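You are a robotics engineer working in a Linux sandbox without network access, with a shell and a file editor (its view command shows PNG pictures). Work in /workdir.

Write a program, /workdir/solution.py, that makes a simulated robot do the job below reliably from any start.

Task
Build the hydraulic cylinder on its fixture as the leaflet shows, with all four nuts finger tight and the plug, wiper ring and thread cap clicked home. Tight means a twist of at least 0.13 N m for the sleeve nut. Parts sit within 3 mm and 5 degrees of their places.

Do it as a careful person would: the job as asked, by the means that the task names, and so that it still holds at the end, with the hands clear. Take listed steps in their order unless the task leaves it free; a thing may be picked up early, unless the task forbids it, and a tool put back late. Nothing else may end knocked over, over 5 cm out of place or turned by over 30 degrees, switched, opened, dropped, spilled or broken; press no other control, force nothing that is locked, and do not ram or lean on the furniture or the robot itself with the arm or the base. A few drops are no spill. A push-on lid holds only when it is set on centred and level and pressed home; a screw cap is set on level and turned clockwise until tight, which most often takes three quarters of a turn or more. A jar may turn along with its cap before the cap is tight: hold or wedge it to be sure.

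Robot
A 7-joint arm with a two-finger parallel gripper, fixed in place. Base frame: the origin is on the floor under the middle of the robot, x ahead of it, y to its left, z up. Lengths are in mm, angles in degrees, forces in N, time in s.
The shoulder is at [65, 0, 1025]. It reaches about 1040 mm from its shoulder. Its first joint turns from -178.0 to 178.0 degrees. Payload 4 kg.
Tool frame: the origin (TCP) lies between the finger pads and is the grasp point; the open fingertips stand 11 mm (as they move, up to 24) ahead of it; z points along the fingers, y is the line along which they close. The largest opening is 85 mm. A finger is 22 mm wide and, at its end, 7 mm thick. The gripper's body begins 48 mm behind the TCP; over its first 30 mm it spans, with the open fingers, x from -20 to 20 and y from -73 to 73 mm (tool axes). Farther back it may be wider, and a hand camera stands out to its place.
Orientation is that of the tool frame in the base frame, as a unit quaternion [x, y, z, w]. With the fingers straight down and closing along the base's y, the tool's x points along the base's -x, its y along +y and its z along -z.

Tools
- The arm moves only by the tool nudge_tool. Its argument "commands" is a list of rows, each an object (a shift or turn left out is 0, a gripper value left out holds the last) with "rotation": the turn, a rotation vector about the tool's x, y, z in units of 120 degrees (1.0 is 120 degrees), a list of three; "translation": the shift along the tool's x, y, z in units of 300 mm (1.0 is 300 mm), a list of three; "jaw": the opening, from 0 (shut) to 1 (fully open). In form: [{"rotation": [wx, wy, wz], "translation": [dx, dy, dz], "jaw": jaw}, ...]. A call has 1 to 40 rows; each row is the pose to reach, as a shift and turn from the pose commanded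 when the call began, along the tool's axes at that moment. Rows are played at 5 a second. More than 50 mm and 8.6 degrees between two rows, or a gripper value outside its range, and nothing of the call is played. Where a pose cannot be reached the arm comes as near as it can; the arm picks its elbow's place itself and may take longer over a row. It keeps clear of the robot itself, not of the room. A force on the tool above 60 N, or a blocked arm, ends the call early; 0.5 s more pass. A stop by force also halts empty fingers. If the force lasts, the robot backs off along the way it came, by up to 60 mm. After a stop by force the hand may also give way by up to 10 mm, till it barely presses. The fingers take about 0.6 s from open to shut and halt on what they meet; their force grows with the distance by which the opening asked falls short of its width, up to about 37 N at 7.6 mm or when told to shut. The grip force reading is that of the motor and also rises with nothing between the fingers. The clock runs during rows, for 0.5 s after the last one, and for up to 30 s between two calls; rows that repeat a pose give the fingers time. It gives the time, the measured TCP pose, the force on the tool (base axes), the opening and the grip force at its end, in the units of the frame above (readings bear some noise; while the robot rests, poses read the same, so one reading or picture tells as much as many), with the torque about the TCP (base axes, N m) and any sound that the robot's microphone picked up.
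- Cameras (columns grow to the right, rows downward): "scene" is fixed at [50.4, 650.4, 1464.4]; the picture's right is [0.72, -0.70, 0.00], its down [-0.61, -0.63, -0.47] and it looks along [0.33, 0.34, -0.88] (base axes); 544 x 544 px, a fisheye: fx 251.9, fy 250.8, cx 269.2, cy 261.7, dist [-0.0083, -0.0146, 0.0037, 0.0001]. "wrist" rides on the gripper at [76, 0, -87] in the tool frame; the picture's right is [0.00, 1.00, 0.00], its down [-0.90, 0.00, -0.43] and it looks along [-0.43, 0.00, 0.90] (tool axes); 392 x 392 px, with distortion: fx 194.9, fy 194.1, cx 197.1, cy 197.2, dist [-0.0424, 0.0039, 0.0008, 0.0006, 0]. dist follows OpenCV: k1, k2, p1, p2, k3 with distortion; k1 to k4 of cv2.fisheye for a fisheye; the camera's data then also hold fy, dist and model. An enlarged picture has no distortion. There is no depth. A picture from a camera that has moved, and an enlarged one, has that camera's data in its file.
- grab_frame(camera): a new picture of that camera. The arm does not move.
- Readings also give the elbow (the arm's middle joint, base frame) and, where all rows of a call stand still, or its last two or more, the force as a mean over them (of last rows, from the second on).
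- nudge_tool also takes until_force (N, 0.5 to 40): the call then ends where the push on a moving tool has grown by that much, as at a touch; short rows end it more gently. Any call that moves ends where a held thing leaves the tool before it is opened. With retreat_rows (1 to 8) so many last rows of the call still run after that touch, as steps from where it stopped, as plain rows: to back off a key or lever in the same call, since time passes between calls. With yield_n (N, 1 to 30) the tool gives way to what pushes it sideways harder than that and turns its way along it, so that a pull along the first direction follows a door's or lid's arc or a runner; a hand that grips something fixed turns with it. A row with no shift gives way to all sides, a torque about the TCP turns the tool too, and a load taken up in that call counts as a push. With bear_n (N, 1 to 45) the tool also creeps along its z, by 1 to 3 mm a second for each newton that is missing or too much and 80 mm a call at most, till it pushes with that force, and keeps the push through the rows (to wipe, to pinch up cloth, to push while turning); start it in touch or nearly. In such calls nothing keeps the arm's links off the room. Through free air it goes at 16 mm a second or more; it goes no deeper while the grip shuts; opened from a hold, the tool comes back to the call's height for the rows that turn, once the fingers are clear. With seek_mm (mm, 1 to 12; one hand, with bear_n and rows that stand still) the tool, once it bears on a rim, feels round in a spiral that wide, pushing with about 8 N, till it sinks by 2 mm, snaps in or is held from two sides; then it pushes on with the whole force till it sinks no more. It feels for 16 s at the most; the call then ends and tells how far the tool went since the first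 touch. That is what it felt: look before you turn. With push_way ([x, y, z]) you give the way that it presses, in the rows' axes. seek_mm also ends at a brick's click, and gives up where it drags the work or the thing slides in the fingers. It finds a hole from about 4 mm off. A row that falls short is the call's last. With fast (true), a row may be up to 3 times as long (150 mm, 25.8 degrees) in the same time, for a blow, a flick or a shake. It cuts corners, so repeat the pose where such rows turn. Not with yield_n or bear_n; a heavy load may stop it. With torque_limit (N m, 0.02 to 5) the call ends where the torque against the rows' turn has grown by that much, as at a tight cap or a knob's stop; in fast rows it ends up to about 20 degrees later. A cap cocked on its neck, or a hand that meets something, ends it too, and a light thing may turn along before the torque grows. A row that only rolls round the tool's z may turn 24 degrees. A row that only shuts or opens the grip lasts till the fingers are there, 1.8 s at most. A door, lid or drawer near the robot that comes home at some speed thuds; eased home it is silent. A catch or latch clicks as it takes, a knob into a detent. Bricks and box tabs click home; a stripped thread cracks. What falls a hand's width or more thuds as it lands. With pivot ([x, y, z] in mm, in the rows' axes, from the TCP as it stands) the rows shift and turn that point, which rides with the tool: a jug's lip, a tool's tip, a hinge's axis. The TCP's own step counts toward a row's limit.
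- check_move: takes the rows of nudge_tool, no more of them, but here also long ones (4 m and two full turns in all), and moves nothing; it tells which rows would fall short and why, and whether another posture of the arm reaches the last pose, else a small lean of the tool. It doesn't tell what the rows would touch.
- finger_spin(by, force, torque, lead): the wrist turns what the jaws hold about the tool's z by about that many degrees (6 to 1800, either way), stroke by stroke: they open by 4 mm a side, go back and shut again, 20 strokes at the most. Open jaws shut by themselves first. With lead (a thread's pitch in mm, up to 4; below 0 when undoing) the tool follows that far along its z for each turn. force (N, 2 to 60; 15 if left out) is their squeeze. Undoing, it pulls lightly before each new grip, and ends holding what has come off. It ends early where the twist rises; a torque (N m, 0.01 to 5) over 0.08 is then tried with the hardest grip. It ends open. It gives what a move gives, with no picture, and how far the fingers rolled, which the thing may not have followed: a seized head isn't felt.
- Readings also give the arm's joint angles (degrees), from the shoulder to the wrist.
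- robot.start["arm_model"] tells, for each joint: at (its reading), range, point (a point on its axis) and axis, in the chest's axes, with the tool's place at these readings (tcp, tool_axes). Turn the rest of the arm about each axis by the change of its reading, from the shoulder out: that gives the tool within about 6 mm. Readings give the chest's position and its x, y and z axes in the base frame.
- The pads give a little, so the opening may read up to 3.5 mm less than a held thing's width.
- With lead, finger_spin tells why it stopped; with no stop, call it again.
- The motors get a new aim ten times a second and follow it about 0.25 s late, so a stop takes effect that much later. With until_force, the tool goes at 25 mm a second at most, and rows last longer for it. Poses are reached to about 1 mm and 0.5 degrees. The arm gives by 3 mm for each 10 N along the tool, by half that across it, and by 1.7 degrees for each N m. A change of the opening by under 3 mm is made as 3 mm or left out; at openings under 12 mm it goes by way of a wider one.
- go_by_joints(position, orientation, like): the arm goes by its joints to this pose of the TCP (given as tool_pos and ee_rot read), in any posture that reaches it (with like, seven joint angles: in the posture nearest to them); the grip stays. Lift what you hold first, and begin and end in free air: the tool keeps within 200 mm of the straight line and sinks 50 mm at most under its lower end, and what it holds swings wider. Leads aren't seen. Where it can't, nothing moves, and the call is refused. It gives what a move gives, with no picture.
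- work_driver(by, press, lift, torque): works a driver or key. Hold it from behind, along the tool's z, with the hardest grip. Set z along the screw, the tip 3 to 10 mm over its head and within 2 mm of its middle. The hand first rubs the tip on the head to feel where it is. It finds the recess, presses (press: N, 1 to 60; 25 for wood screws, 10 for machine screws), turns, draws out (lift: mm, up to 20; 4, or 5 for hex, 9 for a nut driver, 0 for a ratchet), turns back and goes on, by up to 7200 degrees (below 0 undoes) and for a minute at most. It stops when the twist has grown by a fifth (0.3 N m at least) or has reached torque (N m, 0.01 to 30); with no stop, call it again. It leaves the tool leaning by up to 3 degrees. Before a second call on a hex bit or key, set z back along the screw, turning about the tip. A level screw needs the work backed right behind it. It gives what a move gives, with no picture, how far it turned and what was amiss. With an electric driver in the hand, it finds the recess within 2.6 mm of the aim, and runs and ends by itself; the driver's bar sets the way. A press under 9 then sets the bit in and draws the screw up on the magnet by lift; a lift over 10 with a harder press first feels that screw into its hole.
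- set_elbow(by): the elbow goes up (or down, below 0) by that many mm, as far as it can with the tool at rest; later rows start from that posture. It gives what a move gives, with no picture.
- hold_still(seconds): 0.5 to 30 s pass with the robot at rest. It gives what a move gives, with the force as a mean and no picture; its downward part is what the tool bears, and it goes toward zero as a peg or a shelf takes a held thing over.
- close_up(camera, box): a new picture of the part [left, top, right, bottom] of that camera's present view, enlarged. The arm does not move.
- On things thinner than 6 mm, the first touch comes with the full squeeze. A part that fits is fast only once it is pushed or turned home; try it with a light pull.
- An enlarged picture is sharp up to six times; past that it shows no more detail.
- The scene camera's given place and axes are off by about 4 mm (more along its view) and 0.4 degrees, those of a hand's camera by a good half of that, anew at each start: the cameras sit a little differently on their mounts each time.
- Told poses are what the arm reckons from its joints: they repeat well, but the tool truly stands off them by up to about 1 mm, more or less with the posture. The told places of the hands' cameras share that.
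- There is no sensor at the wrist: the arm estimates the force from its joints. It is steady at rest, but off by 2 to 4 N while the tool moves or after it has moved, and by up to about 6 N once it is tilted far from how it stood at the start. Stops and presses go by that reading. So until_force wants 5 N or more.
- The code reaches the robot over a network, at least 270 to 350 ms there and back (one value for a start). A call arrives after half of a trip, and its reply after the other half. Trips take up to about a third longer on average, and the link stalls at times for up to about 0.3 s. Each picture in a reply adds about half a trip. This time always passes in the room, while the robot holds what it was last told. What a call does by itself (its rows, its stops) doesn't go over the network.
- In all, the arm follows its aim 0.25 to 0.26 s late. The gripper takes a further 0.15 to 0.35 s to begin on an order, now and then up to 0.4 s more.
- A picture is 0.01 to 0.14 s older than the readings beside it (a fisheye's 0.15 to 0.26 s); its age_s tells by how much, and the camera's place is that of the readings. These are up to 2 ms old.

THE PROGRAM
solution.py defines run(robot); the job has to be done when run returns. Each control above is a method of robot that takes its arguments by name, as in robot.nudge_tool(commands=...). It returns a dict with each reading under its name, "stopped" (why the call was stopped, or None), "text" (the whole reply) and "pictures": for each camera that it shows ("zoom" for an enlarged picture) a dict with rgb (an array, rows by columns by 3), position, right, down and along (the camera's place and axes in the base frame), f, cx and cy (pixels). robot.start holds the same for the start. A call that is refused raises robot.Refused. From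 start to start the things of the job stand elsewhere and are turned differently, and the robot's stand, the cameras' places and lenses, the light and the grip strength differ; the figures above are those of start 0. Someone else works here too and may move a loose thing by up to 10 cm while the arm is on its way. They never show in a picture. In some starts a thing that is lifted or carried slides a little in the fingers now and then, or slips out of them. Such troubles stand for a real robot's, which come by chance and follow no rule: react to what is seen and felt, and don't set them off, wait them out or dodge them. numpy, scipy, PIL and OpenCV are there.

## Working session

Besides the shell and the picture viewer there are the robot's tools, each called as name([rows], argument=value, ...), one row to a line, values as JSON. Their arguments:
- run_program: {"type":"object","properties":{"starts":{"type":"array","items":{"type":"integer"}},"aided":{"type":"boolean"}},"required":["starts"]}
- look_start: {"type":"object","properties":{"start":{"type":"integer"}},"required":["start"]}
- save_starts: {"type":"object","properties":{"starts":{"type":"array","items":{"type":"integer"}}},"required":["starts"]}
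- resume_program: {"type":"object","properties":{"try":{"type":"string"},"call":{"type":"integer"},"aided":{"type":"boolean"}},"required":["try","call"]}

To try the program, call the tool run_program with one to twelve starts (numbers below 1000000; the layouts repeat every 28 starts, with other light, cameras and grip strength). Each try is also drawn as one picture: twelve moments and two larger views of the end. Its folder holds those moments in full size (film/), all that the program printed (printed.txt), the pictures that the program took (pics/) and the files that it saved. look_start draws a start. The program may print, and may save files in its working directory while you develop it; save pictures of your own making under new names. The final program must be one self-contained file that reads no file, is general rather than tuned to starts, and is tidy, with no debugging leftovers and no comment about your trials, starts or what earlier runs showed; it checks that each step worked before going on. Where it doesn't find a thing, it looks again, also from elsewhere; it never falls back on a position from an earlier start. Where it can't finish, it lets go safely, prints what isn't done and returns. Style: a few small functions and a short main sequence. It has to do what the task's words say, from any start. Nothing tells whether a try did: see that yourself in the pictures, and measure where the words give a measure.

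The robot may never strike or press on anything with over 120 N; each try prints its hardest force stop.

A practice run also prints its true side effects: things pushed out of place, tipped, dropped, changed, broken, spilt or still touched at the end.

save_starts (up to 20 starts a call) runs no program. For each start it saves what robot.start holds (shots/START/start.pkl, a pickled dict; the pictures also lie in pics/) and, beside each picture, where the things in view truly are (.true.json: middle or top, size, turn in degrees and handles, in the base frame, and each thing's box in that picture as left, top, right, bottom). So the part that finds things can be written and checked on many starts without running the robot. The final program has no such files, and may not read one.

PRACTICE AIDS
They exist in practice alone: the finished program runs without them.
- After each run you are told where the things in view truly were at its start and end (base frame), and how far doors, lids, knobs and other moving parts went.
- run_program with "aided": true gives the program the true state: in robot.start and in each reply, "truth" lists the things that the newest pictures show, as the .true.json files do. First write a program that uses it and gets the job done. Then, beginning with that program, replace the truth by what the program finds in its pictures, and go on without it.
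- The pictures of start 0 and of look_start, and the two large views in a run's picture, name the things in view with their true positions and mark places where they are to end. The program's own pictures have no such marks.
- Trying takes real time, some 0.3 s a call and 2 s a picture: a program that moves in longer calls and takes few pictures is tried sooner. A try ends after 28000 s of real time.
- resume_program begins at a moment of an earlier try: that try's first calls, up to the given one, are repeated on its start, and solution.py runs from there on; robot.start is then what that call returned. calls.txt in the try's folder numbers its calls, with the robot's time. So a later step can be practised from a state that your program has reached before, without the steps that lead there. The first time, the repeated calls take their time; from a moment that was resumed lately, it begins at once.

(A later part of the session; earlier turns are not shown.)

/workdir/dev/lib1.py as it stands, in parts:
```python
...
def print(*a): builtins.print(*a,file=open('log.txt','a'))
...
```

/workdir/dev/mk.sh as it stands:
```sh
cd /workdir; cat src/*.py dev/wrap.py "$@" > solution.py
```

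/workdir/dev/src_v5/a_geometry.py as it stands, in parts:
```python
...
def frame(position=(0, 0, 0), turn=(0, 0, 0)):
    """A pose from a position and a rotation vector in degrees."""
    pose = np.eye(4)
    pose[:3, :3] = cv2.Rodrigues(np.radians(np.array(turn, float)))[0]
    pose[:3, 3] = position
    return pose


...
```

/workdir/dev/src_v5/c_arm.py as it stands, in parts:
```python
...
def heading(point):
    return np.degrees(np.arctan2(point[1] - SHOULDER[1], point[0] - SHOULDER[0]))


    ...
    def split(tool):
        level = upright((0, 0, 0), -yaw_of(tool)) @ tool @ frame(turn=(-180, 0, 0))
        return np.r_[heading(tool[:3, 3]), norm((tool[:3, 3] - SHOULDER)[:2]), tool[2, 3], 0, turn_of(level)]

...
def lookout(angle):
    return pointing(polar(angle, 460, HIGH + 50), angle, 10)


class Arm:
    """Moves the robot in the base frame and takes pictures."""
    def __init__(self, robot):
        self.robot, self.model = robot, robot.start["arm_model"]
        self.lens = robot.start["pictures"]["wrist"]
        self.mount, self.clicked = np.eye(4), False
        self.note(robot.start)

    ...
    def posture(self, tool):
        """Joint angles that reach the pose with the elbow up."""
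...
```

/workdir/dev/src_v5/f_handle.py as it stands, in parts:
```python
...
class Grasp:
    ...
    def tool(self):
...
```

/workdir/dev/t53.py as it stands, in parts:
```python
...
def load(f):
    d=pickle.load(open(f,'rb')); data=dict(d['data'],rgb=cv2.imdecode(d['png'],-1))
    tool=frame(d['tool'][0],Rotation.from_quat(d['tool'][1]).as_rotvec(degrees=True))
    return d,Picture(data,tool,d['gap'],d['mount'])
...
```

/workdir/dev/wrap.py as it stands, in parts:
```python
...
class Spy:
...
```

```bash
cd /workdir && head -60 runs/067_start258/log.txt | cut -c1-420; grep -n "SHORT\|REFUSED" runs/067_start258/log.txt | cut -c1-300; cat src/d_find.py | sed -n 1,140p
```

```text
1 5.9 go_by_ unfold<search_fixture<__init__<_binit<build {} p[412.6, 295.3, 1130.4] yaw40.2 z[7.9 6.4] F[1.1, 1.5, 2.0] T[-0.2, 0.22, -0.19] g85.3/0.0 j[41, 12, 2, 78, 0, 80, 1]  
2 close_up look<search_fixture<__init__<_binit<build {'camera': 'wrist', 'box': [0, 0, 392, 392]}
3 9.1 nudge_ travel<measure_fixture<__init__<_binit<build {'commands': 6, 'd': [-16.6, -84.2, 199.4], 'jaw': -1.0} p[372.0, 371.3, 931.1] yaw50.8 z[16.7 20.8] F[0.9, 2.6, -0.9] T[-0.17, -0.02, -0.09] g85.3/0.0 j[46, 17, -4, 118, 1, 17, 0]  
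4 close_up look<measure_fixture<__init__<_binit<build {'camera': 'wrist', 'box': [117, 115, 279, 277]}
5 14.7 nudge_ travel<measure_fixture<__init__<_binit<build {'commands': 20, 'd': [12.1, 10.9, 24.1], 'jaw': -1.0} p[394.8, 381.6, 914.9] yaw-94.1 z[-0.2 -0.1] F[-0.6, 2.2, 1.1] T[-0.25, -0.1, 0.1] g85.3/0.0 j[75, 39, 45, 86, -29, 67, -119]  
6 close_up look<measure_fixture<__init__<_binit<build {'camera': 'wrist', 'box': [108, 109, 284, 285]}
7 17.5 set_el travel<measure_fixture<__init__<_binit<build {'by': 300} p[394.9, 381.8, 915.1] yaw-94.1 z[-0.1 -0.1] F[-0.7, 1.6, 0.6] T[-0.21, -0.14, -0.03] g85.3/0.1 j[55, 34, 10, 85, -6, 62, -137]  ['out of reach, approached as far as the arm can: row 1']
8 20.3 nudge_ travel<measure_fixture<__init__<_binit<build {'commands': 10, 'd': [-12.2, -17.5, -0.2], 'jaw': -1.0} p[413.0, 393.1, 915.1] yaw-24.1 z[-0.2 -0.1] F[0.1, 3.6, 1.3] T[-0.56, -0.09, 0.03] g85.3/0.1 j[44, 36, -7, 80, 4, 64, -75]  
9 close_up look<measure_fixture<__init__<_binit<build {'camera': 'wrist', 'box': [109, 108, 285, 284]}
10 23.9 nudge_ travel<measure_fixture<__init__<_binit<build {'commands': 11, 'd': [-13.6, -17.8, -0.1], 'jaw': -1.0} p[407.6, 415.0, 915.4] yaw51.0 z[-0.  -0.3] F[-0.9, 1.1, 1.2] T[-0.04, -0.18, -0.07] g85.3/0.0 j[36, 40, -25, 77, 17, 67, -12]  
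11 close_up look<measure_fixture<__init__<_binit<build {'camera': 'wrist', 'box': [109, 108, 285, 284]}
12 27.6 nudge_ travel<measure_fixture<__init__<_binit<build {'commands': 11, 'd': [-13.8, -17.7, 0.0], 'jaw': -1.0} p[385.1, 415.3, 915.6] yaw126.0 z[-0.3  0. ] F[-1.0, 1.0, 1.1] T[0.02, -0.13, -0.03] g85.3/0.1 j[28, 44, -44, 80, 31, 69, 51]  
13 close_up look<measure_fixture<__init__<_binit<build {'camera': 'wrist', 'box': [109, 109, 285, 285]}
14 30.0 set_el travel<measure_fixture<__init__<_binit<build {'by': 300} p[385.0, 415.3, 915.3] yaw125.9 z[-0.3  0. ] F[-0.1, 1.3, -0.5] T[-0.08, -0.07, -0.14] g85.3/0.0 j[39, 38, -22, 80, 14, 65, 63]  ['out of reach, approached as far as the arm can: row 1']
15 33.0 nudge_ travel<measure_fixture<__init__<_binit<build {'commands': 10, 'd': [-12.4, -17.3, 0.0], 'jaw': -1.0} p[378.8, 395.0, 915.3] yaw-163.8 z[0.1 0.4] F[1.1, 2.0, -2.7] T[-0.13, 0.3, -0.09] g85.3/0.1 j[28, 39, -39, 85, 26, 65, 124]  
16 close_up look<measure_fixture<__init__<_binit<build {'camera': 'wrist', 'box': [108, 108, 284, 284]}
calib 6 [ 2.38 -3.4   0.91 -0.11  0.68  1.38 -0.41 -0.13  0.22  0.01] [0.1, 0.13, 0.26, 0.12, 0.21, 0.25]
17 38.1 set_el travel<measure_fixture<__init__<_binit<build {'by': 300} p[378.7, 395.3, 915.7] yaw-163.9 z[0.1 0.4] F[2.6, 1.3, -0.8] T[-0.04, 0.37, -0.06] g85.3/0.1 j[38, 35, -22, 85, 14, 62, 134]  ['out of reach, approached as far as the arm can: row 1']
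18 44.1 nudge_ travel<measure_fixture<__init__<_binit<build {'commands': 26, 'd': [-11.7, 4.7, 102.5], 'jaw': 0.0} p[388.7, 402.7, 812.4] yaw44.7 z[-0.2  0.2] F[0.5, -0.6, -0.5] T[0.17, 0.03, -0.02] g0.0/41.3 j[59, 43, 14, 90, -13, 49, 5]  
19 46.6 nudge_ move<shift<measure_fixture<__init__<_binit {'commands': 11, 'until_force': 8, 'd': [0.0, 0.0, 16.0], 'jaw': -1.0} p[388.7, 402.9, 808.1] yaw44.8 z[-0.2  0.2] F[0.3, 1.3, 0.8] T[-0.1, 0.01, -0.01] g0.0/40.6 j[59, 44, 14, 90, -13, 48, 5] stopped in row 8: the force on the tool changed by as much as was asked; the commanded pose now lies on the row's line, as far along as the tool got ["stopped in row 8: 
20 47.9 nudge_ move<shift<measure_fixture<__init__<_binit {'commands': 2, 'd': [-0.0, -0.1, -30.0], 'jaw': -1.0} p[388.5, 403.1, 838.0] yaw44.8 z[-0.1  0.2] F[1.4, 0.3, 1.9] T[0.04, 0.19, -0.13] g0.0/41.1 j[59, 41, 14, 88, -12, 52, 4]  
calib 6 [ 0.   -0.01 -0.    0.01  0.64  1.42 -0.58 -0.13  0.23 -0.  ] [0.17, 0.12, 0.28, 0.12, 0.18, 0.26]
21 54.8 nudge_ travel<face<inspect<survey<__init__ {'commands': 13, 'd': [-160.5, -269.1, -281.6], 'jaw': 85.0} p[84.4, 481.1, 1120.3] yaw86.9 z[0.8 9.8] F[0.2, 1.9, -0.9] T[-0.17, 0.14, 0.0] g85.3/0.0 j[77, 17, -15, 75, 5, 80, -4]  
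22 close_up look<inspect<survey<__init__<_binit<build {'camera': 'wrist', 'box': [115, 66, 277, 228]}
23 60.2 nudge_ travel<face<inspect<survey<__init__ {'commands': 9, 'd': [-202.8, 210.3, -35.1], 'jaw': 85.0} p[283.5, 264.3, 1120.1] yaw49.7 z[6.4 7.5] F[0.1, 1.0, 0.2] T[0.04, -0.02, -0.15] g84.8/0.1 j[50, -3, 1, 97, 0, 76, 0]  
24 close_up look<inspect<survey<__init__<_binit<build {'camera': 'wrist', 'box': [114, 66, 276, 228]}
25 65.6 nudge_ travel<face<inspect<survey<__init__ {'commands': 9, 'd': [-15.9, 287.3, -2.9], 'jaw': 85.0} p[493.3, 66.4, 1119.8] yaw8.7 z[9.6 1.5] F[0.9, 0.5, 0.3] T[-0.03, 0.16, -0.01] g85.3/0.1 j[29, 10, 26, 84, -5, 78, 5]  
26 close_up look<inspect<survey<__init__<_binit<build {'camera': 'wrist', 'box': [115, 66, 277, 228]}
27 67.8 set_el travel<face<inspect<survey<__init__<_binit {'by': 300} p[493.2, 66.7, 1119.9] yaw8.8 z[9.6 1.4] F[1.0, 0.5, 0.2] T[-0.03, 0.16, -0.01] g85.3/0.0 j[29, 10, 26, 84, -5, 78, 5]  ['out of reach, approached as far as the arm can: row 1']
28 70.1 nudge_ travel<face<inspect<survey<__init__ {'commands': 7, 'd': [167.9, -130.4, 34.6], 'jaw': 85.0} p[642.3, 222.0, 1114.9] yaw20.9 z[13.6  5.4] F[-0.3, 2.0, -0.6] T[-0.22, -0.04, -0.15] g85.3/0.1 j[29, 34, 19, 50, -13, 83, 7]  
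29 close_up look<inspect<survey<__init__<_binit<build {'camera': 'wrist', 'box': [115, 66, 277, 228]}
30 77.1 nudge_ travel<face<inspect<survey<__init__ {'commands': 8, 'd': [-88.1, -270.6, -29.1], 'jaw': 85.0} p[459.2, 441.9, 1119.9] yaw47.9 z[6.8 7.5] F[1.3, 2.6, 1.1] T[-0.21, -0.01, -0.11] g84.8/0.0 j[53, 33, 13, 49, -8, 89, 4]  
31 close_up look<inspect<survey<__init__<_binit<build {'camera': 'wrist', 'box': [115, 67, 277, 229]}
32 81.5 nudge_ travel<face<inspect<survey<__init__ {'commands': 8, 'd': [-7.9, -284.6, 4.1], 'jaw': 85.0} p[243.2, 627.5, 1113.7] yaw73.8 z[ 4.4 14.2] F[1.5, 4.6, -0.8] T[-0.41, 0.14, 0.04] g84.8/0.1 j[76, 39, 8, 40, -5, 86, 2]  
33 close_up look<inspect<survey<__init__<_binit<build {'camera': 'wrist', 'box': [114, 66, 276, 228]}
    FIX [388.66, 403.05, 739.78] -45.2 [0.64, 1.42, -0.58] [-0.13, 0.23, -0.0]
34 86.0 nudge_ travel<face<inspect<find<fetch {'commands': 9, 'd': [-150.9, 279.2, 98.0], 'jaw': 85.0} p[478.1, 432.0, 980.7] yaw45.8 z[6.8 7.1] F[-0.6, 0.8, 0.8] T[-0.02, -0.25, -0.19] g85.3/0.1 j[53, 36, 14, 70, -10, 66, 6]  
35 close_up look<inspect<find<fetch<set_on<fit_part {'camera': 'wrist', 'box': [117, 68, 273, 224]}
36 close_up look<look_at<measure<find<fetch<set_on {'camera': 'wrist', 'box': [163, 114, 227, 178]}
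37 89.2 nudge_ travel<face<measure<find<fetch {'commands': 5, 'd': [-163.3, -0.2, 14.8], 'jaw': 85.0} p[367.7, 319.5, 937.8] yaw46.0 z[13.6 14.1] F[0.1, 2.3, 0.1] T[-0.16, 0.0, -0.09] g85.3/0.1 j[57, 14, 13, 117, -7, 30, 7]  
38 close_up look<look_at<measure<find<fetch<set_on {'camera': 'wrist', 'box': [163, 30, 227, 94]}
    measured port plug [(0, 0.69), (65, 0.34), (90, 0.26), (180, 0.21)] true (0, [0.3, -0.7, 0.3]) at [40.0, 136.0, 10.0]
    plan port plug 0 turn -1 lean 0 0 w 18.8 0 False 0 r 653 12.0
39 93.0 nudge_ travel<take<fetch<set_on<fit_part {'commands': 9, 'd': [159.9, 0.1, 173.7], 'jaw': 31.8} p[514.0, 470.9, 830.4] yaw45.1 z[0.2 0.1] F[-0.1, 3.4, 0.7] T[-0.4, -0.04, -0.05] g32.3/0.0 j[51, 58, 12, 52, -11, 70, 5]  
40 close_up look<look_at<take<fetch<set_on<fit_part {'camera': 'wrist', 'box': [163, 161, 227, 225]}
    sight port plug [-0.4, 0.1, -0.0] 0.75
41 97.1 nudge_ take<fetch<set_on<fit_part<build {'commands': 8, 'until_force': 12, 'd': [-0.5, -0.4, 55.2], 'jaw': -1.0} p[512.7, 469.8, 774.6] yaw45.1 z[0.1 0. ] F[1.1, 0.4, 1.6] T[0.12, 0.23, 0.23] g32.3/0.0 j[50, 62, 12, 55, -11, 64, 5]  
42 98.9 nudge_ jaws<take<fetch<set_on<fit_part {'commands': 3, 'd': [0.0, -0.0, 0.0], 'jaw': 0.0} p[512.8, 469.8, 774.7] yaw45.1 z[0.1 0. ] F[1.2, 0.4, 1.9] T[0.12, 0.23, 0.23] g18.8/50.5 j[51, 62, 12, 55, -11, 64, 5]  ['mean force: [1.13, 0.43, 1.74]']
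43 close_up look<look_at<take<fetch<set_on<fit_part {'camera': 'wrist', 'box': [151, 180, 239, 268]}
44 101.6 nudge_ take<fetch<set_on<fit_part<build {'commands': 6, 'd': [0.0, 0.0, -60.0], 'jaw': -1.0} p[512.8, 469.6, 834.7] yaw45.1 z[0.1 0. ] F[2.4, 2.0, -1.3] T[-0.18, 0.39, -0.16] g18.8/50.8 j[51, 58, 13, 52, -12, 71, 5]  
45 104.9 nudge_ travel<carry<hold_over<set_on<fit_part {'commands': 12, 'd': [-136.0, 41.3, 4.8], 'jaw': -1.0} p[446.2, 344.4, 829.9] yaw44.6 z[ 0.  -0.1] F[-0.5, 1.6, 0.3] T[-0.06, -0.05, -0.1] g18.8/50.8 j[49, 41, 12, 89, -10, 51, 11]  
46 close_up look<hold_over<set_on<fit_part<build {'camera': 'wrist', 'box': [110, 119, 280, 289]}
    refit port plug [-0.19, 0.41, 0.02] 0.76
47 close_up look<look_at<track_slide<set_on<fit_part<build {'camera': 'wrist', 'box': [151, 180, 239, 268]}
    HELD port plug [0.6, 0.1, 0.4] tilt 0 0 slid 0.9 0.64
48 107.5 nudge_ move<insert<set_on<fit_part<build {'commands': 3, 'd': [0.4, -0.3, 14.0], 'jaw': -1.0} p[446.2, 344.9, 815.7] yaw44.6 z[-0.1 -0.1] F[1.0, 2.8, 0.4] T[-0.36, 0.2, 0.07] g18.8/50.9 j[49, 43, 12, 90, -10, 49, 11]  
49 110.7 nudge_ lower<insert<set_on<fit_part<build {'commands': 15, 'until_force': 7, 'd': [-0.0, -0.0, 18.5], 'jaw': -1.0} p[446.1, 345.3, 804.1] yaw44.6 z[-0.1 -0.1] F[0.3, 0.3, 1.8] T[0.04, 0.02, 0.06] g18.8/51.0 j[49, 44, 11, 90, -11, 47, 12] stopped in row 11: the force on the tool changed by as much as was asked; the commanded pose now lies on the row's line, as far along as the tool got ["stopped in row 11: th
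    lowered port plug [81.5, 0.4, 29.4]
50 112.6 nudge_ jaws<let_go<set_on<fit_part<build {'commands': 3, 'd': [0.0, -0.0, 0.0], 'jaw': 27.8} p[446.1, 345.3, 804.1] yaw44.6 z[-0.1 -0.1] F[0.3, 0.5, 1.3] T[0.01, 0.02, 0.05] g27.2/0.1 j[49, 44, 11, 90, -11, 47, 12]  ['mean force: [0.29, 0.51, 1.33]']
51 114.6 nudge_ let_go<set_on<fit_part<build {'commands': 6, 'd': [-0.0, 0.0, -60.0], 'jaw': -1.0} p[446.4, 344.9, 864.4] yaw44.6 z[ 0.  -0.1] F[0.3, 1.7, -1.0] T[-0.21, 0.09, -0.11] g27.2/0.0 j[49, 38, 12, 87, -9, 56, 10]  

# ---------------------------------------------------------------- finding things

BENCH_HEIGHT = 740


def tones(rgb):
    """Brightness, redness and yellowness on a log scale, where the light only adds a constant."""
    red, green, blue = np.moveaxis(np.log(np.asarray(rgb, np.float32) + 6), -1, 0)
    return np.stack([(red + green + blue) / 3, red - green, green - blue], -1)


def spot_fixture(picture):
    """The fixture's rough pose in a wide picture, or None: a light block on a dark plate on wood."""
    centre = polar(heading(picture.tool[:3, 3]), 600, BENCH_HEIGHT + 20)
    rgb, points = flatten(picture, upright(centre), (560, 560), 4)
    spots = points[110:171, 110:171] - centre
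    features = np.clip(tones(rgb) - np.median(tones(rgb[rgb.min(-1) > 0]), 0), -0.8, 0.8) * np.float32([1, 3, 3])
    guesses = []
    for yaw in range(0, 360, 10):
        local = apply(upright((0, 0, 0), -yaw), spots) + (0, 0, 8)
        pattern = np.zeros(spots.shape, np.float32)
        pattern[FIXTURE.lathes[0].holds(local, 0)] = (-0.5, -0.9, -0.9)
        pattern[FIXTURE.lathes[1].holds(local, 0)] = (0.4, -0.8, -0.5)
        _, score, _, (x, y) = cv2.minMaxLoc(cv2.matchTemplate(features, pattern, cv2.TM_CCOEFF_NORMED))
        guesses.append((score, yaw, (*points[y + 30, x + 30, :2], BENCH_HEIGHT)))
    for _, yaw, position in sorted(guesses, reverse=True)[:6]:
        poses = [upright(position, yaw + turn) for turn in range(-9, 10, 3)]
        guess = best_match([picture], FIXTURE, poses, 20, 2.5)
        pose, share = fit([picture], FIXTURE, guess, (5, 5, 3, 0.01, 0.01, 3), (2, 1.5, 1.5))
        if share > 0.62:
            return pose
    return None


def search_fixture(arm):
    """The fixture's rough pose, and the hue of the wood round it."""
    for angle in (40, 75, 5, 110, -30):
        if not arm.unfold(lookout(angle)):
            arm.travel(lookout(angle), HIGH)
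        picture = arm.look(apply(arm.tool @ CAMERA, (0, 0, 500)), 600)
        pose = spot_fixture(picture)
        if pose is not None:
            rgb, points = flatten(picture, pose, (250, 150), 5)
            return pose, np.median(tones(rgb[picture.shows(picture.project(points))]), 0)[1:]
    raise Failed("the fixture was not found")


def seat_camera(pictures, fixture, height_spread):
    """The fixture's pose and the camera's seat on the hand that together explain the pictures best."""
    marks = np.array([(*rod, z) for rod in TIE_RODS for z in (32, 141)] + [(*PORT, 37), (0, 0, 44)])
    guesses = [raised(fixture, z) @ upright((0, 0, 0), yaw) for z in (-9, -6, -3, 0, 3, 6, 9) for yaw in (-2, 0, 2)]
    seen = []
    for picture in pictures:
        guess = best_match([picture], FIXTURE, guesses, 16, 1.5)
        pose, share = fit([picture], FIXTURE, guess, (3, 3, 3, 0.5, 0.5, 2))
        if share > 0.5:
            seen.append((picture, picture.project(apply(pose, marks))))
    if len(seen) < 3:
        raise Failed("the fixture could not be measured")

    def misses(x):
        points, seat = apply(fixture @ upright(x[:3], x[3]), marks), frame(x[4:7], x[7:])
        errors = [(picture.project(points, picture.told @ seat) - pixels).ravel() for picture, pixels in seen]
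        return np.concatenate(errors + [x[2:3] / height_spread, x[4:7] / 4, x[7:] / 0.4])

    x = least_squares(misses, np.zeros(10), loss="soft_l1", x_scale="jac").x
    LOG('calib',len(seen),x.round(2),[round(float(np.sqrt((m**2).mean())),2) for m in misses(x)[:-7].reshape(len(seen),-1)])
    for picture in pictures:
        picture.camera = picture.told @ frame(x[4:7], x[7:])
    return fixture @ upright(x[:3], x[3]), frame(x[4:7], x[7:])


def measure_fixture(arm, fixture):
    """Refines the fixture's pose from views all round it and a touch, and learns how the camera sits on the hand."""
    middle, ahead = apply(fixture, (10, 0, 65)), heading(fixture[:3, 3])
    pictures = []
    for turn, lean, distance in ((0, 28, 240), (-145, 0, 220), (-75, 0, 220), (0, 0, 220), (75, 0, 220), (145, 0, 220)):
        arm.travel(within_reach(facing(middle, ahead + turn, lean, distance)), 0)
        pictures.append(arm.look(middle, 100))
    fixture, arm.mount = seat_camera(pictures, fixture, 10)
    spigot = pointing(apply(fixture, (0, 0, 44 + fingertip(0))), yaw_of(fixture) + 90)
    arm.travel(raised(spigot, 5), fixture[2, 3] + 180, jaw=0)
    arm.shift(-16, 1.5, until_force=8)
    felt = arm.tool[2, 3] - spigot[2, 3]
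    arm.shift(30)
    fixture, arm.mount = seat_camera(pictures, *((raised(fixture, felt), 0.02) if abs(felt) < 3 else (fixture, 10)))
    return fixture
```

```bash
cd /workdir && cat > dev/e31.py <<'EOF'
def run(robot):
    global SPY
    print(robot.start["text"])
    print(robot.start.keys())
    SPY=Spy(robot)
    if 'arm_model' not in SPY.start:
        SPY.start['arm_model']=ARM_MODEL
    arm=Arm(SPY)
    t=lookout(heading(arm.tool[:3,3]))
    print('posture',arm.posture(t).round())
    try:
        r=robot.go_by_joints(position=t[:3, 3].tolist(), like=arm.posture(t).tolist(), orientation=Rotation.from_matrix(t[:3, :3]).as_quat().tolist())
        print(r['text'])
    except robot.Refused as e: print('REFUSED',e)
EOF
python3 - <<'EOF'
import pickle,glob
f=sorted(glob.glob('/workdir/shots/*/start.pkl'))[0]
d=pickle.load(open(f,'rb'))
m=d['arm_model']
print(m)
open('/workdir/dev/am.py','w').write('ARM_MODEL='+repr(m)+'\n')
EOF
sh dev/mk.sh dev/aid.py dev/am.py dev/e31.py
```

```text
{'at': [92.4, 20.11, 3.87, 78.99, -1.42, 80.87, 91.4], 'range': [[-175.0, 175.0], [-126.0, 126.0], [-175.0, 175.0], [2.0, 145.0], [-175.0, 175.0], [-117.0, 117.0], [-175.0, 175.0]], 'point': [[60.0, 0.0, -128.4], [65.4, 0.2, 0.0], [68.7, 72.8, 197.6], [59.3, 145.2, 395.0], [58.1, 351.1, 362.0], [60.6, 455.6, 345.3], [60.2, 455.9, 177.9]], 'axis': [[0.0, 0.0, 1.0], [-0.9991, -0.0419, 0.0], [0.0144, -0.3435, -0.939], [-0.9995, 0.0215, -0.0232], [-0.0249, -0.9872, 0.1574], [-0.9997, 0.0254, 0.0012], [0.0012, -0.0014, 1.0]], 'slides': [False, False, False, False, False, False, False], 'tcp': [60.1, 456.1, 35.8], 'tool_axes': [[-1.0, 0.0011, 0.0012], [0.0011, 1.0, 0.0014], [-0.0012, 0.0014, -1.0]]}
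```

resume_program(try="066_start258", call=23)

```text
start 258: the program ran to its end; ended at 59 s after 2 calls; force stops 0; side effects: none; picture: runs/068_start258/film.png
truly, at the start (base frame, mm): barrel seal middle [214.0, 470.0, 754.0], turned -39.0 degrees; cylinder barrel middle [253.0, 386.0, 775.0], turned -65.0 degrees; piston rod middle [71.0, 594.0, 808.0], turned -39.0 degrees; stop tube middle [164.0, 397.0, 751.0], turned 47.0 degrees; gland bush middle [170.0, 629.0, 749.0], turned 9.0 degrees; head cap middle [291.0, 572.0, 754.0], turned -35.0 degrees; sleeve nut middle [272.0, 306.0, 750.0], turned -47.0 degrees; sleeve nut middle [537.0, 174.0, 750.0], turned 54.0 degrees; sleeve nut middle [459.0, 218.0, 750.0], turned -149.0 degrees; sleeve nut middle [650.0, 391.0, 750.0], turned 104.0 degrees; wiper ring middle [362.0, 206.0, 745.0], turned -86.0 degrees; thread cap middle [492.0, 242.0, 749.0], turned -169.0 degrees; seal rest middle [214.0, 470.0, 746.0], turned -39.0 degrees
truly, at the end (base frame, mm): barrel seal middle [214.0, 470.0, 754.0], turned -39.0 degrees; cylinder barrel middle [253.0, 386.0, 775.0], turned -65.0 degrees; piston rod middle [71.0, 594.0, 808.0], turned -39.0 degrees; stop tube middle [164.0, 397.0, 751.0], turned 47.0 degrees; gland bush middle [170.0, 629.0, 749.0], turned 9.0 degrees; head cap middle [291.0, 572.0, 754.0], turned -35.0 degrees; sleeve nut middle [272.0, 306.0, 750.0], turned -47.0 degrees; sleeve nut middle [537.0, 174.0, 750.0], turned 54.0 degrees; sleeve nut middle [459.0, 218.0, 750.0], turned -149.0 degrees; wiper ring middle [362.0, 206.0, 745.0], turned -86.0 degrees; port plug middle [513.0, 471.0, 750.0], turned -24.0 degrees; thread cap middle [492.0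, 242.0, 749.0], turned -169.0 degrees; seal rest middle [214.0, 470.0, 746.0], turned -39.0 degrees
clock: 58.4
tool_pos: [86.3, 479.6, 1120.8]
ee_rot: [0.724, 0.684, 0.063, -0.062]
wrist_force: [1.1, 3.0, 1.3]
ft_torque: [-0.36, 0.17, 0.04]
finger_gap: 85.3
grasp_force: 0.0
joint angles: [99.6, 15.3, 18.2, 76.2, -5.8, 79.1, 4.9]
elbow: [47.1, 112.9, 1430.1]
out of reach, approached as far as the arm can: row 1 (row 1: the arm would meet the robot's body; short by 42.0 mm and 5.0 degrees)
joints allow a turn about the tool's z of: [30.0, 0.0]
chest position: [0.0, 0.0, 1024.8]
chest axes: [[1.0, 0.0, 0.0], [0.0, 1.0, 0.0], [0.0, 0.0, 1.0]]
dict_keys(['stopped', 'text', 'clock', 'tool_pos', 'ee_rot', 'wrist_force', 'ft_torque', 'finger_gap', 'grasp_force', 'joint angles', 'elbow', 'out of reach, approached as far as the arm can', "joints allow a turn about the tool's z of", 'chest position', 'chest axes', 'pictures', 'arm_model'])
posture [87. 13.  0. 77. -0. 80.  0.]
REFUSED it found no way there; nothing moved
```

```bash
cd /workdir && ls runs/068_start258 runs/068_start258/pics runs/068_start258/film; cat runs/068_start258/pics/*scene*.json | head -30; python3 - <<'EOF'
import pickle,glob,numpy as np
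for f in sorted(glob.glob('/workdir/shots/*/start.pkl'),key=lambda f:int(f.split('/')[-2])):
    d=pickle.load(open(f,'rb'))
    print(f.split('/')[-2],np.round(d['pictures']['scene']['position']),d['tool_pos'],np.round(d['joint angles']))
EOF
```

```text
runs/068_start258:
calls.txt
film
film.png
pics
printed.txt
solution.py

runs/068_start258/film:
00_0s.png
01_6s.png
02_6s.png
03_15s.png
04_20s.png
05_27s.png
06_27s.png
07_33s.png
08_44s.png
09_54s.png
10_54s.png
11_59s.png

runs/068_start258/pics:
032_wrist.json
032_wrist.png
0 [  50.  650. 1464.] [59.9, 456.2, 1060.5] [92. 20.  4. 79. -1. 81. 91.]
1 [ 220. -649. 1466.] [459.1, -26.5, 1124.8] [  50.   32.   95.   80.  -32.  100. -141.]
2 [  51.  500. 1305.] [237.9, 393.8, 1078.6] [ 63.  17.  -3.  81.   1.  83. 114.]
3 [ 219. -499. 1305.] [436.5, 146.2, 1108.4] [-16.  19. -53.  80.  15.  88. 144.]
4 [ 220.  650. 1464.] [489.2, 243.8, 1062.7] [ 15.  28. -25.  70.  12.  85. 141.]
5 [ 400.  647. 1303.] [325.6, 324.3, 1078.0] [ 51.  15.   1.  83.  -0.  82. 130.]
6 [  51.  650. 1465.] [408.9, 205.2, 1117.7] [ 14.  14. -22.  78.   5.  89. 145.]
7 [ 219.  649. 1463.] [129.6, 353.0, 1118.4] [ 78.   6.  -1.  86.   0.  87. 101.]
8 [ 399. -649. 1305.] [370.6, -69.2, 1150.7] [  62.   26.  113.   88.  -24.  101. -132.]
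9 [  51.  650. 1465.] [346.5, 290.4, 1071.1] [ 46.  14.   0.  86.  -0.  80. 135.]
10 [ 400.  650. 1464.] [-69.3, 369.3, 1060.7] [ 76.  16. -43.  90.  11.  79.  60.]
11 [  51.  499. 1305.] [459.9, -3.2, 1055.0] [  54.   36.   94.   92.  -36.   91. -140.]
12 [  51.  650. 1305.] [365.0, 90.9, 1148.0] [118. -20.  75.  89.  20.  96. 139.]
13 [ 221. -650. 1465.] [213.0, 407.4, 1058.9] [ 67.  18.  -3.  83.   1.  80. 110.]
14 [ 400. -499. 1465.] [134.5, 350.4, 1120.6] [ 77.   6.  -1.  86.   0.  88. 102.]
15 [ 400. -499. 1464.] [66.7, 421.2, 1111.4] [92. 15.  4. 77. -1. 88. 92.]
16 [ 401. -499. 1305.] [129.6, 353.1, 1138.2] [ 78.   6.  -0.  83.   0.  91. 101.]
17 [ 220.  649. 1464.] [65.6, 370.3, 1087.7] [88.  8. -1. 90.  0. 82. 91.]
18 [ 220.  650. 1464.] [428.2, 162.7, 1108.5] [ -2.  15. -34.  80.   8.  87. 148.]
19 [ 220.  500. 1464.] [-6.4, 376.1, 1133.7] [99.  9. -2. 80.  0. 90. 80.]
20 [  51.  500. 1465.] [457.4, 52.5, 1093.2] [-37.  24. -67.  83.  22.  88. 151.]
21 [  51. -500. 1464.] [335.4, 307.6, 1128.4] [ 48.  14.   0.  76.   0.  91. 132.]
22 [ 400. -499. 1465.] [127.2, 443.4, 1049.8] [81. 20.  0. 82. -0. 79. 99.]
23 [  50.  650. 1464.] [179.5, 329.8, 1111.3] [ 70.   5.   0.  89.   0.  86. 110.]
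24 [ 401.  650. 1465.] [451.9, 88.6, 1084.1] [-34.  27. -73.  84.  26.  88. 142.]
25 [ 220.  649. 1464.] [361.4, 105.6, 1150.5] [-52.  14. -88.  85.  14.  94. 144.]
26 [  51.  650. 1304.] [69.4, 454.2, 1063.2] [88. 20. -1. 79.  0. 81. 91.]
27 [ 401. -500. 1305.] [414.3, -148.1, 1108.4] [  -1.   10.   27.   85.   -4.   86. -152.]
28 [ 400.  650. 1464.] [511.7, 149.4, 1090.6] [ -8.  29. -46.  69.  20.  90. 146.]
29 [  50.  649. 1305.] [456.0, -57.8, 1061.1] [  46.   34.   93.   91.  -34.   91. -134.]
30 [ 399. -499. 1464.] [126.5, 354.1, 1139.3] [ 79.   6.  -0.  83.   0.  91. 101.]
31 [  51.  500. 1465.] [455.8, 60.5, 1085.3] [-36.  24. -67.  84.  22.  86. 149.]cat: 'runs/068_start258/pics/*scene*.json': No such file or directory
```

View /workdir/runs/068_start258/film.png

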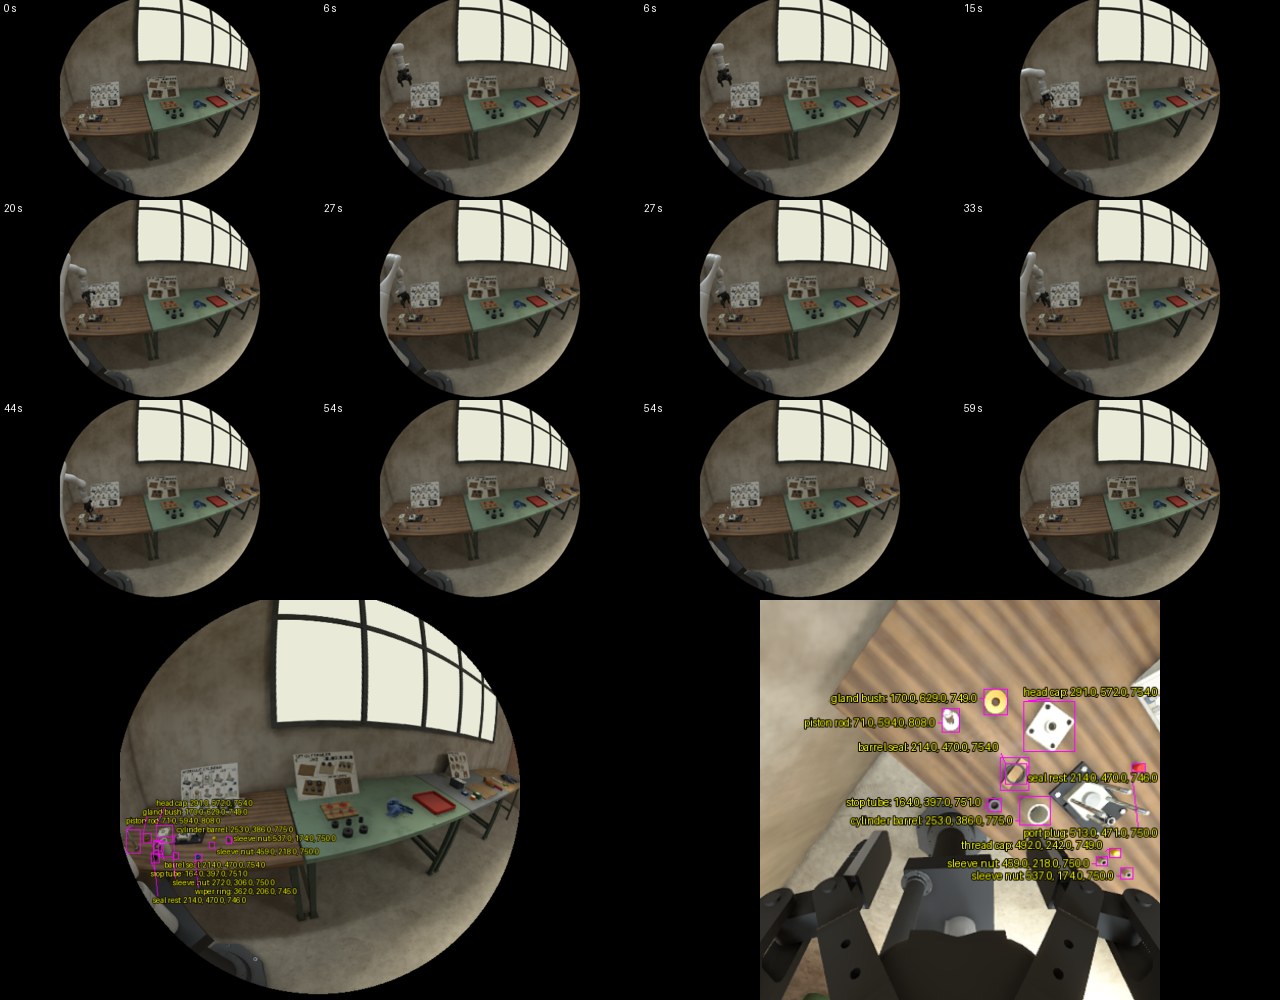

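save_starts(starts=[258])

```text
shots/258: start.pkl, pics/000_scene.true.json, pics/000_wrist.true.json
```

```bash
cd /workdir && python3 - <<'EOF'
import pickle,glob,numpy as np,cv2
d=pickle.load(open('/workdir/shots/258/start.pkl','rb'))
print({k:v for k,v in d['pictures']['scene'].items() if k!='rgb'},d['text'])
a=cv2.imread('runs/068_start258/pics/032_wrist.png'); a=cv2.resize(a,(800,800))
b=cv2.resize(d['pictures']['scene']['rgb'][...,::-1],(800,800))
cv2.imwrite('dev/m258.png',np.hstack([a,b]))
EOF
grep -l "robot's body" runs/*/log.txt | head -30; grep -h "robot's body" runs/*/log.txt | cut -c1-500 | head -20
```

```text
{'position': array([ 220.9, -499.5, 1304.9]), 'right': array([ 0.4916, -0.8708,  0.    ]), 'down': array([-0.3912, -0.2208, -0.8934]), 'along': array([ 0.778 ,  0.4392, -0.4492]), 'f': 251.9, 'cx': 269.2, 'cy': 261.7, 'fy': 250.8, 'dist': array([-0.0083, -0.0146,  0.0037,  0.0001]), 'model': 'fisheye', 'age_s': 0.25} clock: 0.0
tool_pos: [119.0, 357.0, 1090.7]
ee_rot: [-0.001, 1.0, 0.0, 0.0]
wrist_force: [0.0, 0.0, 0.0]
ft_torque: [0.0, 0.0, 0.0]
finger_gap: 85.3
grasp_force: 0.0
joint angles: [80.1, 6.9, -0.4, 90.9, 0.1, 82.3, 99.6]
elbow: [74.3, 48.9, 1443.1]
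chest position: [0.0, 0.0, 1024.8]
chest axes: [[1.0, 0.0004, 0.0], [-0.0004, 1.0, 0.0], [0.0, 0.0, 1.0]]
runs/049_start90/log.txt
254 759.5 nudge_ travel<face<inspect<find<fetch {'commands': 20, 'd': [113.3, -60.0, -9.9], 'jaw': 85.0} p[272.5, 305.9, 976.2] yaw-5.4 z[ 7.3 -0.7] F[1.8, -1.0, -0.4] T[0.29, 0.42, -0.03] g84.7/0.1 j[93, 12, 39, 109, -2, 57, -59]  ["out of reach, approached as far as the arm can: row 20 (row 20: the arm would meet the robot's body; short by 5.0 mm and 6.0 degrees)"]
```

View /workdir/dev/m258.png

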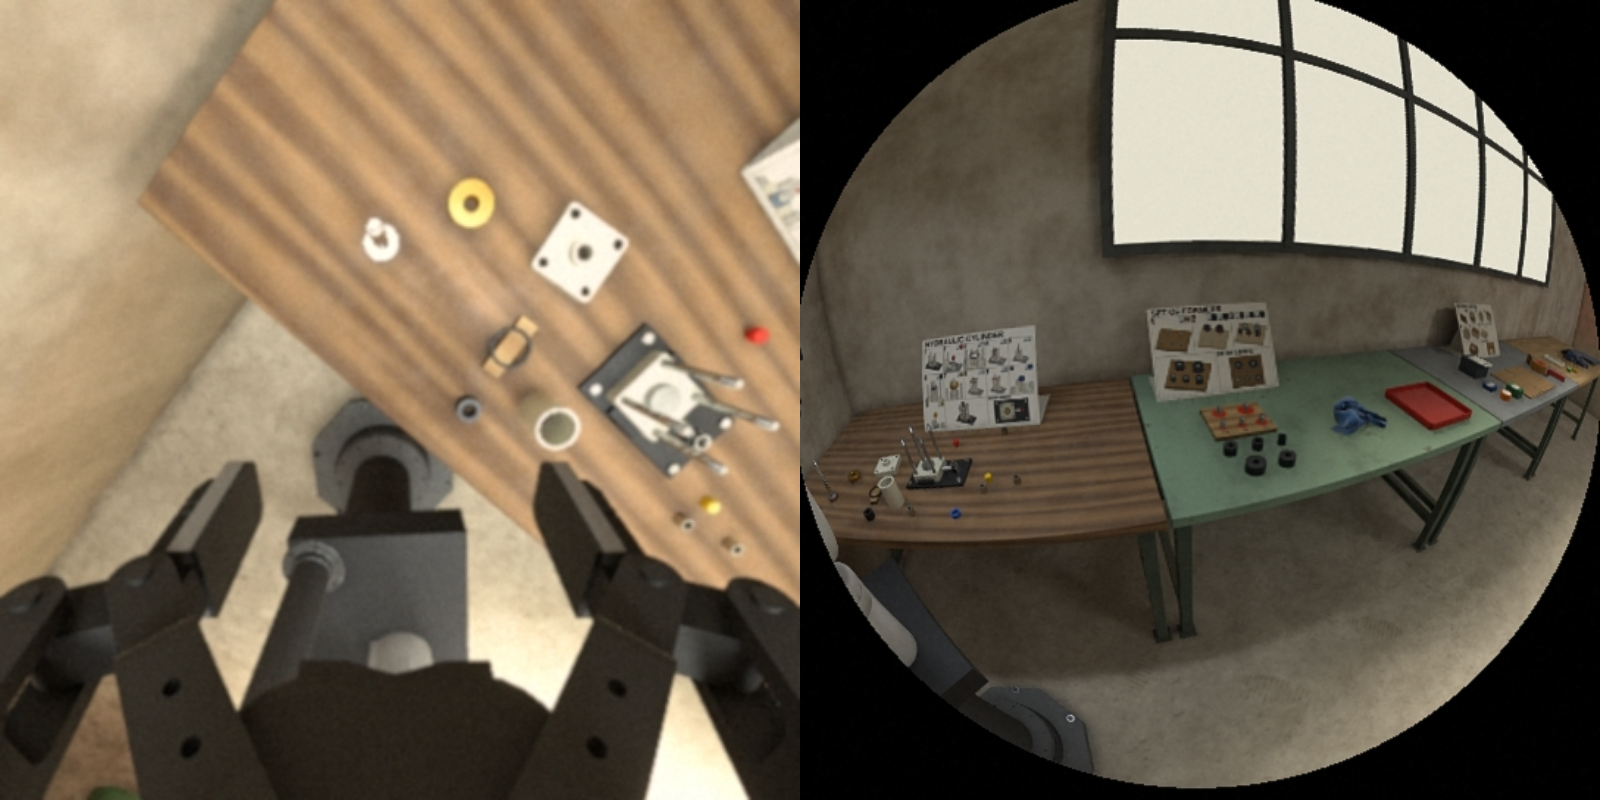

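```bash
cd /workdir && cat > dev/e31.py <<'EOF'
def run(robot):
    def short(r): return [l for l in r['text'].split('\n') if l.split(':')[0] in ('tool_pos','joint angles','elbow') or l.split(':')[0] not in _STD]
    tool=frame(robot.start["tool_pos"], Rotation.from_quat(robot.start["ee_rot"]).as_rotvec(degrees=True))
    for d in np.vstack([np.eye(3),-np.eye(3)]):
        for L in (5,30):
            r=robot.check_move(commands=[{'translation':(tool[:3,:3].T@d*L/300).tolist()}])
            print(d,L,r['text'][-300:], [k for k in r])
    for by in (300,-10,300,-40,300):
        try: print('elbow',by,short(robot.set_elbow(by=by)))
        except robot.Refused as e: print('REF',e)
        r=robot.check_move(commands=[{'translation':(tool[:3,:3].T@np.array([1,-1,0])*30/300).tolist()}]); print(r['text'])
EOF
sh dev/mk.sh dev/aid.py dev/e31.py; grep -n -B3 -A6 "robot's body" runs/049_start90/log.txt | cut -c1-400
```

```text
331-    locate sleeve nut [0.2, 0.4, 0.4] 0.7
332-    TRUE sleeve nut [-29.8, -30.5, 133.1] tilt 0
333-253 754.6 set_el travel<face<inspect<find<fetch<set_on {'by': 300} p[345.9, 403.5, 966.3] yaw-154.8 z[-0.3 -0.2] F[1.3, -0.2, -0.3] T[0.15, 0.03, -0.13] g25.8/0.2 j[92, 43, 70, 84, -40, 81, -175]  ['out of reach, approached as far as the arm can: row 1']
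334:254 759.5 nudge_ travel<face<inspect<find<fetch {'commands': 20, 'd': [113.3, -60.0, -9.9], 'jaw': 85.0} p[272.5, 305.9, 976.2] yaw-5.4 z[ 7.3 -0.7] F[1.8, -1.0, -0.4] T[0.29, 0.42, -0.03] g84.7/0.1 j[93, 12, 39, 109, -2, 57, -59]  ["out of reach, approached as far as the arm can: row 20 (row 20: the arm would meet the robot's body; short by 5.0 mm and 6.0 degrees)"]
335-255 762.7 nudge_ travel<face<inspect<find<fetch {'commands': 9, 'd': [-24.8, 43.6, -8.0], 'jaw': 85.0} p[243.1, 264.5, 981.5] yaw55.4 z[5.8 8.1] F[3.0, -0.5, 1.2] T[0.19, 0.35, -0.26] g84.7/0.2 j[82, -1, 26, 122, 1, 50, -1]  
336-256 close_up look<inspect<find<fetch<set_on<fit_part {'camera': 'wrist', 'box': [118, 71, 272, 225]}
337-257 close_up look<look_at<measure<find<fetch<set_on {'camera': 'wrist', 'box': [163, 116, 227, 180]}
338-258 765.4 set_el travel<face<measure<find<fetch<set_on {'by': 300} p[243.0, 264.7, 981.4] yaw55.4 z[5.7 8. ] F[3.0, -0.4, 1.2] T[0.17, 0.35, -0.26] g84.7/0.1 j[82, -1, 26, 122, 1, 50, -1]  ['out of reach, approached as far as the arm can: row 1']
339-259 767.3 nudge_ travel<face<measure<find<fetch {'commands': 5, 'd': [156.2, 0.4, 50.4], 'jaw': 85.0} p[335.3, 397.9, 958.7] yaw55.3 z[0. 0.] F[0.9, -3.1, 0.4] T[0.62, 0.06, -0.18] g84.7/0.1 j[73, 29, 28, 87, -14, 67, 13]  
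340-260 close_up look<look_at<measure<find<fetch<set_on {'camera': 'wrist', 'box': [164, 187, 228, 251]}
```

resume_program(try="066_start258", call=23)

```text
start 258: the program ran to its end; ended at 70 s after 22 calls; force stops 0; side effects: none; picture: runs/070_start258/film.png
truly, at the start (base frame, mm): barrel seal middle [214.0, 470.0, 754.0], turned -39.0 degrees; cylinder barrel middle [253.0, 386.0, 775.0], turned -65.0 degrees; piston rod middle [71.0, 594.0, 808.0], turned -39.0 degrees; stop tube middle [164.0, 397.0, 751.0], turned 47.0 degrees; gland bush middle [170.0, 629.0, 749.0], turned 9.0 degrees; head cap middle [291.0, 572.0, 754.0], turned -35.0 degrees; sleeve nut middle [272.0, 306.0, 750.0], turned -47.0 degrees; sleeve nut middle [537.0, 174.0, 750.0], turned 54.0 degrees; sleeve nut middle [459.0, 218.0, 750.0], turned -149.0 degrees; sleeve nut middle [650.0, 391.0, 750.0], turned 104.0 degrees; wiper ring middle [362.0, 206.0, 745.0], turned -86.0 degrees; thread cap middle [492.0, 242.0, 749.0], turned -169.0 degrees; seal rest middle [214.0, 470.0, 746.0], turned -39.0 degrees
truly, at the end (base frame, mm): barrel seal middle [214.0, 470.0, 754.0], turned -39.0 degrees; cylinder barrel middle [253.0, 386.0, 775.0], turned -65.0 degrees; piston rod middle [71.0, 594.0, 808.0], turned -39.0 degrees; stop tube middle [164.0, 397.0, 751.0], turned 47.0 degrees; gland bush middle [170.0, 629.0, 749.0], turned 9.0 degrees; head cap middle [291.0, 572.0, 754.0], turned -35.0 degrees; sleeve nut middle [272.0, 306.0, 750.0], turned -47.0 degrees; sleeve nut middle [537.0, 174.0, 750.0], turned 54.0 degrees; sleeve nut middle [459.0, 218.0, 750.0], turned -149.0 degrees; wiper ring middle [362.0, 206.0, 745.0],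 turned -86.0 degrees; port plug middle [513.0, 471.0, 750.0], turned -24.0 degrees; thread cap middle [492.0, 242.0, 749.0], turned -169.0 degrees; seal rest middle [214.0, 470.0, 746.0], turned -39.0 degrees
: row 1 (row 1: the arm would meet the robot's body; short by 20.0 mm and 0.0 degrees; another posture of the arm reaches the last pose) ['stopped', 'text', 'would fall short', 'pictures']
[-0. -1. -0.] 5 would fall short: row 1 (row 1: the arm would meet the robot's body; short by 5.0 mm and 0.0 degrees; another posture of the arm reaches the last pose) ['stopped', 'text', 'would fall short', 'pictures']
[-0. -1. -0.] 30 would fall short: row 1 (row 1: the arm would meet the robot's body; short by 30.0 mm and 0.0 degrees; another posture of the arm reaches the last pose) ['stopped', 'text', 'would fall short', 'pictures']
[-0. -0. -1.] 5 every row is in reach ['stopped', 'text', 'every row is in reach', 'pictures']
[-0. -0. -1.] 30 every row is in reach ['stopped', 'text', 'every row is in reach', 'pictures']
elbow 300 ['tool_pos: [86.3, 479.6, 1120.8]', 'joint angles: [99.6, 15.3, 18.2, 76.2, -5.8, 79.1, 4.9]', 'elbow: [47.1, 112.9, 1430.1]', 'out of reach, approached as far as the arm can: row 1']
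would fall short: row 1 (row 1: the arm would meet the robot's body; short by 42.0 mm and 0.0 degrees; another posture of the arm reaches the last pose)
elbow -10 ['tool_pos: [86.3, 479.6, 1120.8]', 'joint angles: [99.6, 15.3, 18.2, 76.2, -5.8, 79.1, 4.9]', 'elbow: [47.1, 112.9, 1430.1]']
would fall short: row 1 (row 1: the arm would meet the robot's body; short by 42.0 mm and 0.0 degrees; another posture of the arm reaches the last pose)
elbow 300 ['tool_pos: [86.3, 479.6, 1120.8]', 'joint angles: [99.6, 15.3, 18.2, 76.2, -5.8, 79.1, 4.9]', 'elbow: [47.1, 112.9, 1430.1]', 'out of reach, approached as far as the arm can: row 1']
would fall short: row 1 (row 1: the arm would meet the robot's body; short by 42.0 mm and 0.0 degrees; another posture of the arm reaches the last pose)
elbow -40 ['tool_pos: [86.3, 479.6, 1120.8]', 'joint angles: [99.6, 15.3, 18.2, 76.2, -5.8, 79.1, 4.9]', 'elbow: [47.1, 112.9, 1430.1]', 'out of reach, approached as far as the arm can: row 1']
would fall short: row 1 (row 1: the arm would meet the robot's body; short by 42.0 mm and 0.0 degrees; another posture of the arm reaches the last pose)
elbow 300 ['tool_pos: [86.3, 479.6, 1120.8]', 'joint angles: [99.6, 15.3, 18.2, 76.2, -5.8, 79.1, 4.9]', 'elbow: [47.1, 112.9, 1430.1]', 'out of reach, approached as far as the arm can: row 1']
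would fall short: row 1 (row 1: the arm would meet the robot's body; short by 42.0 mm and 0.0 degrees; another posture of the arm reaches the last pose)
```

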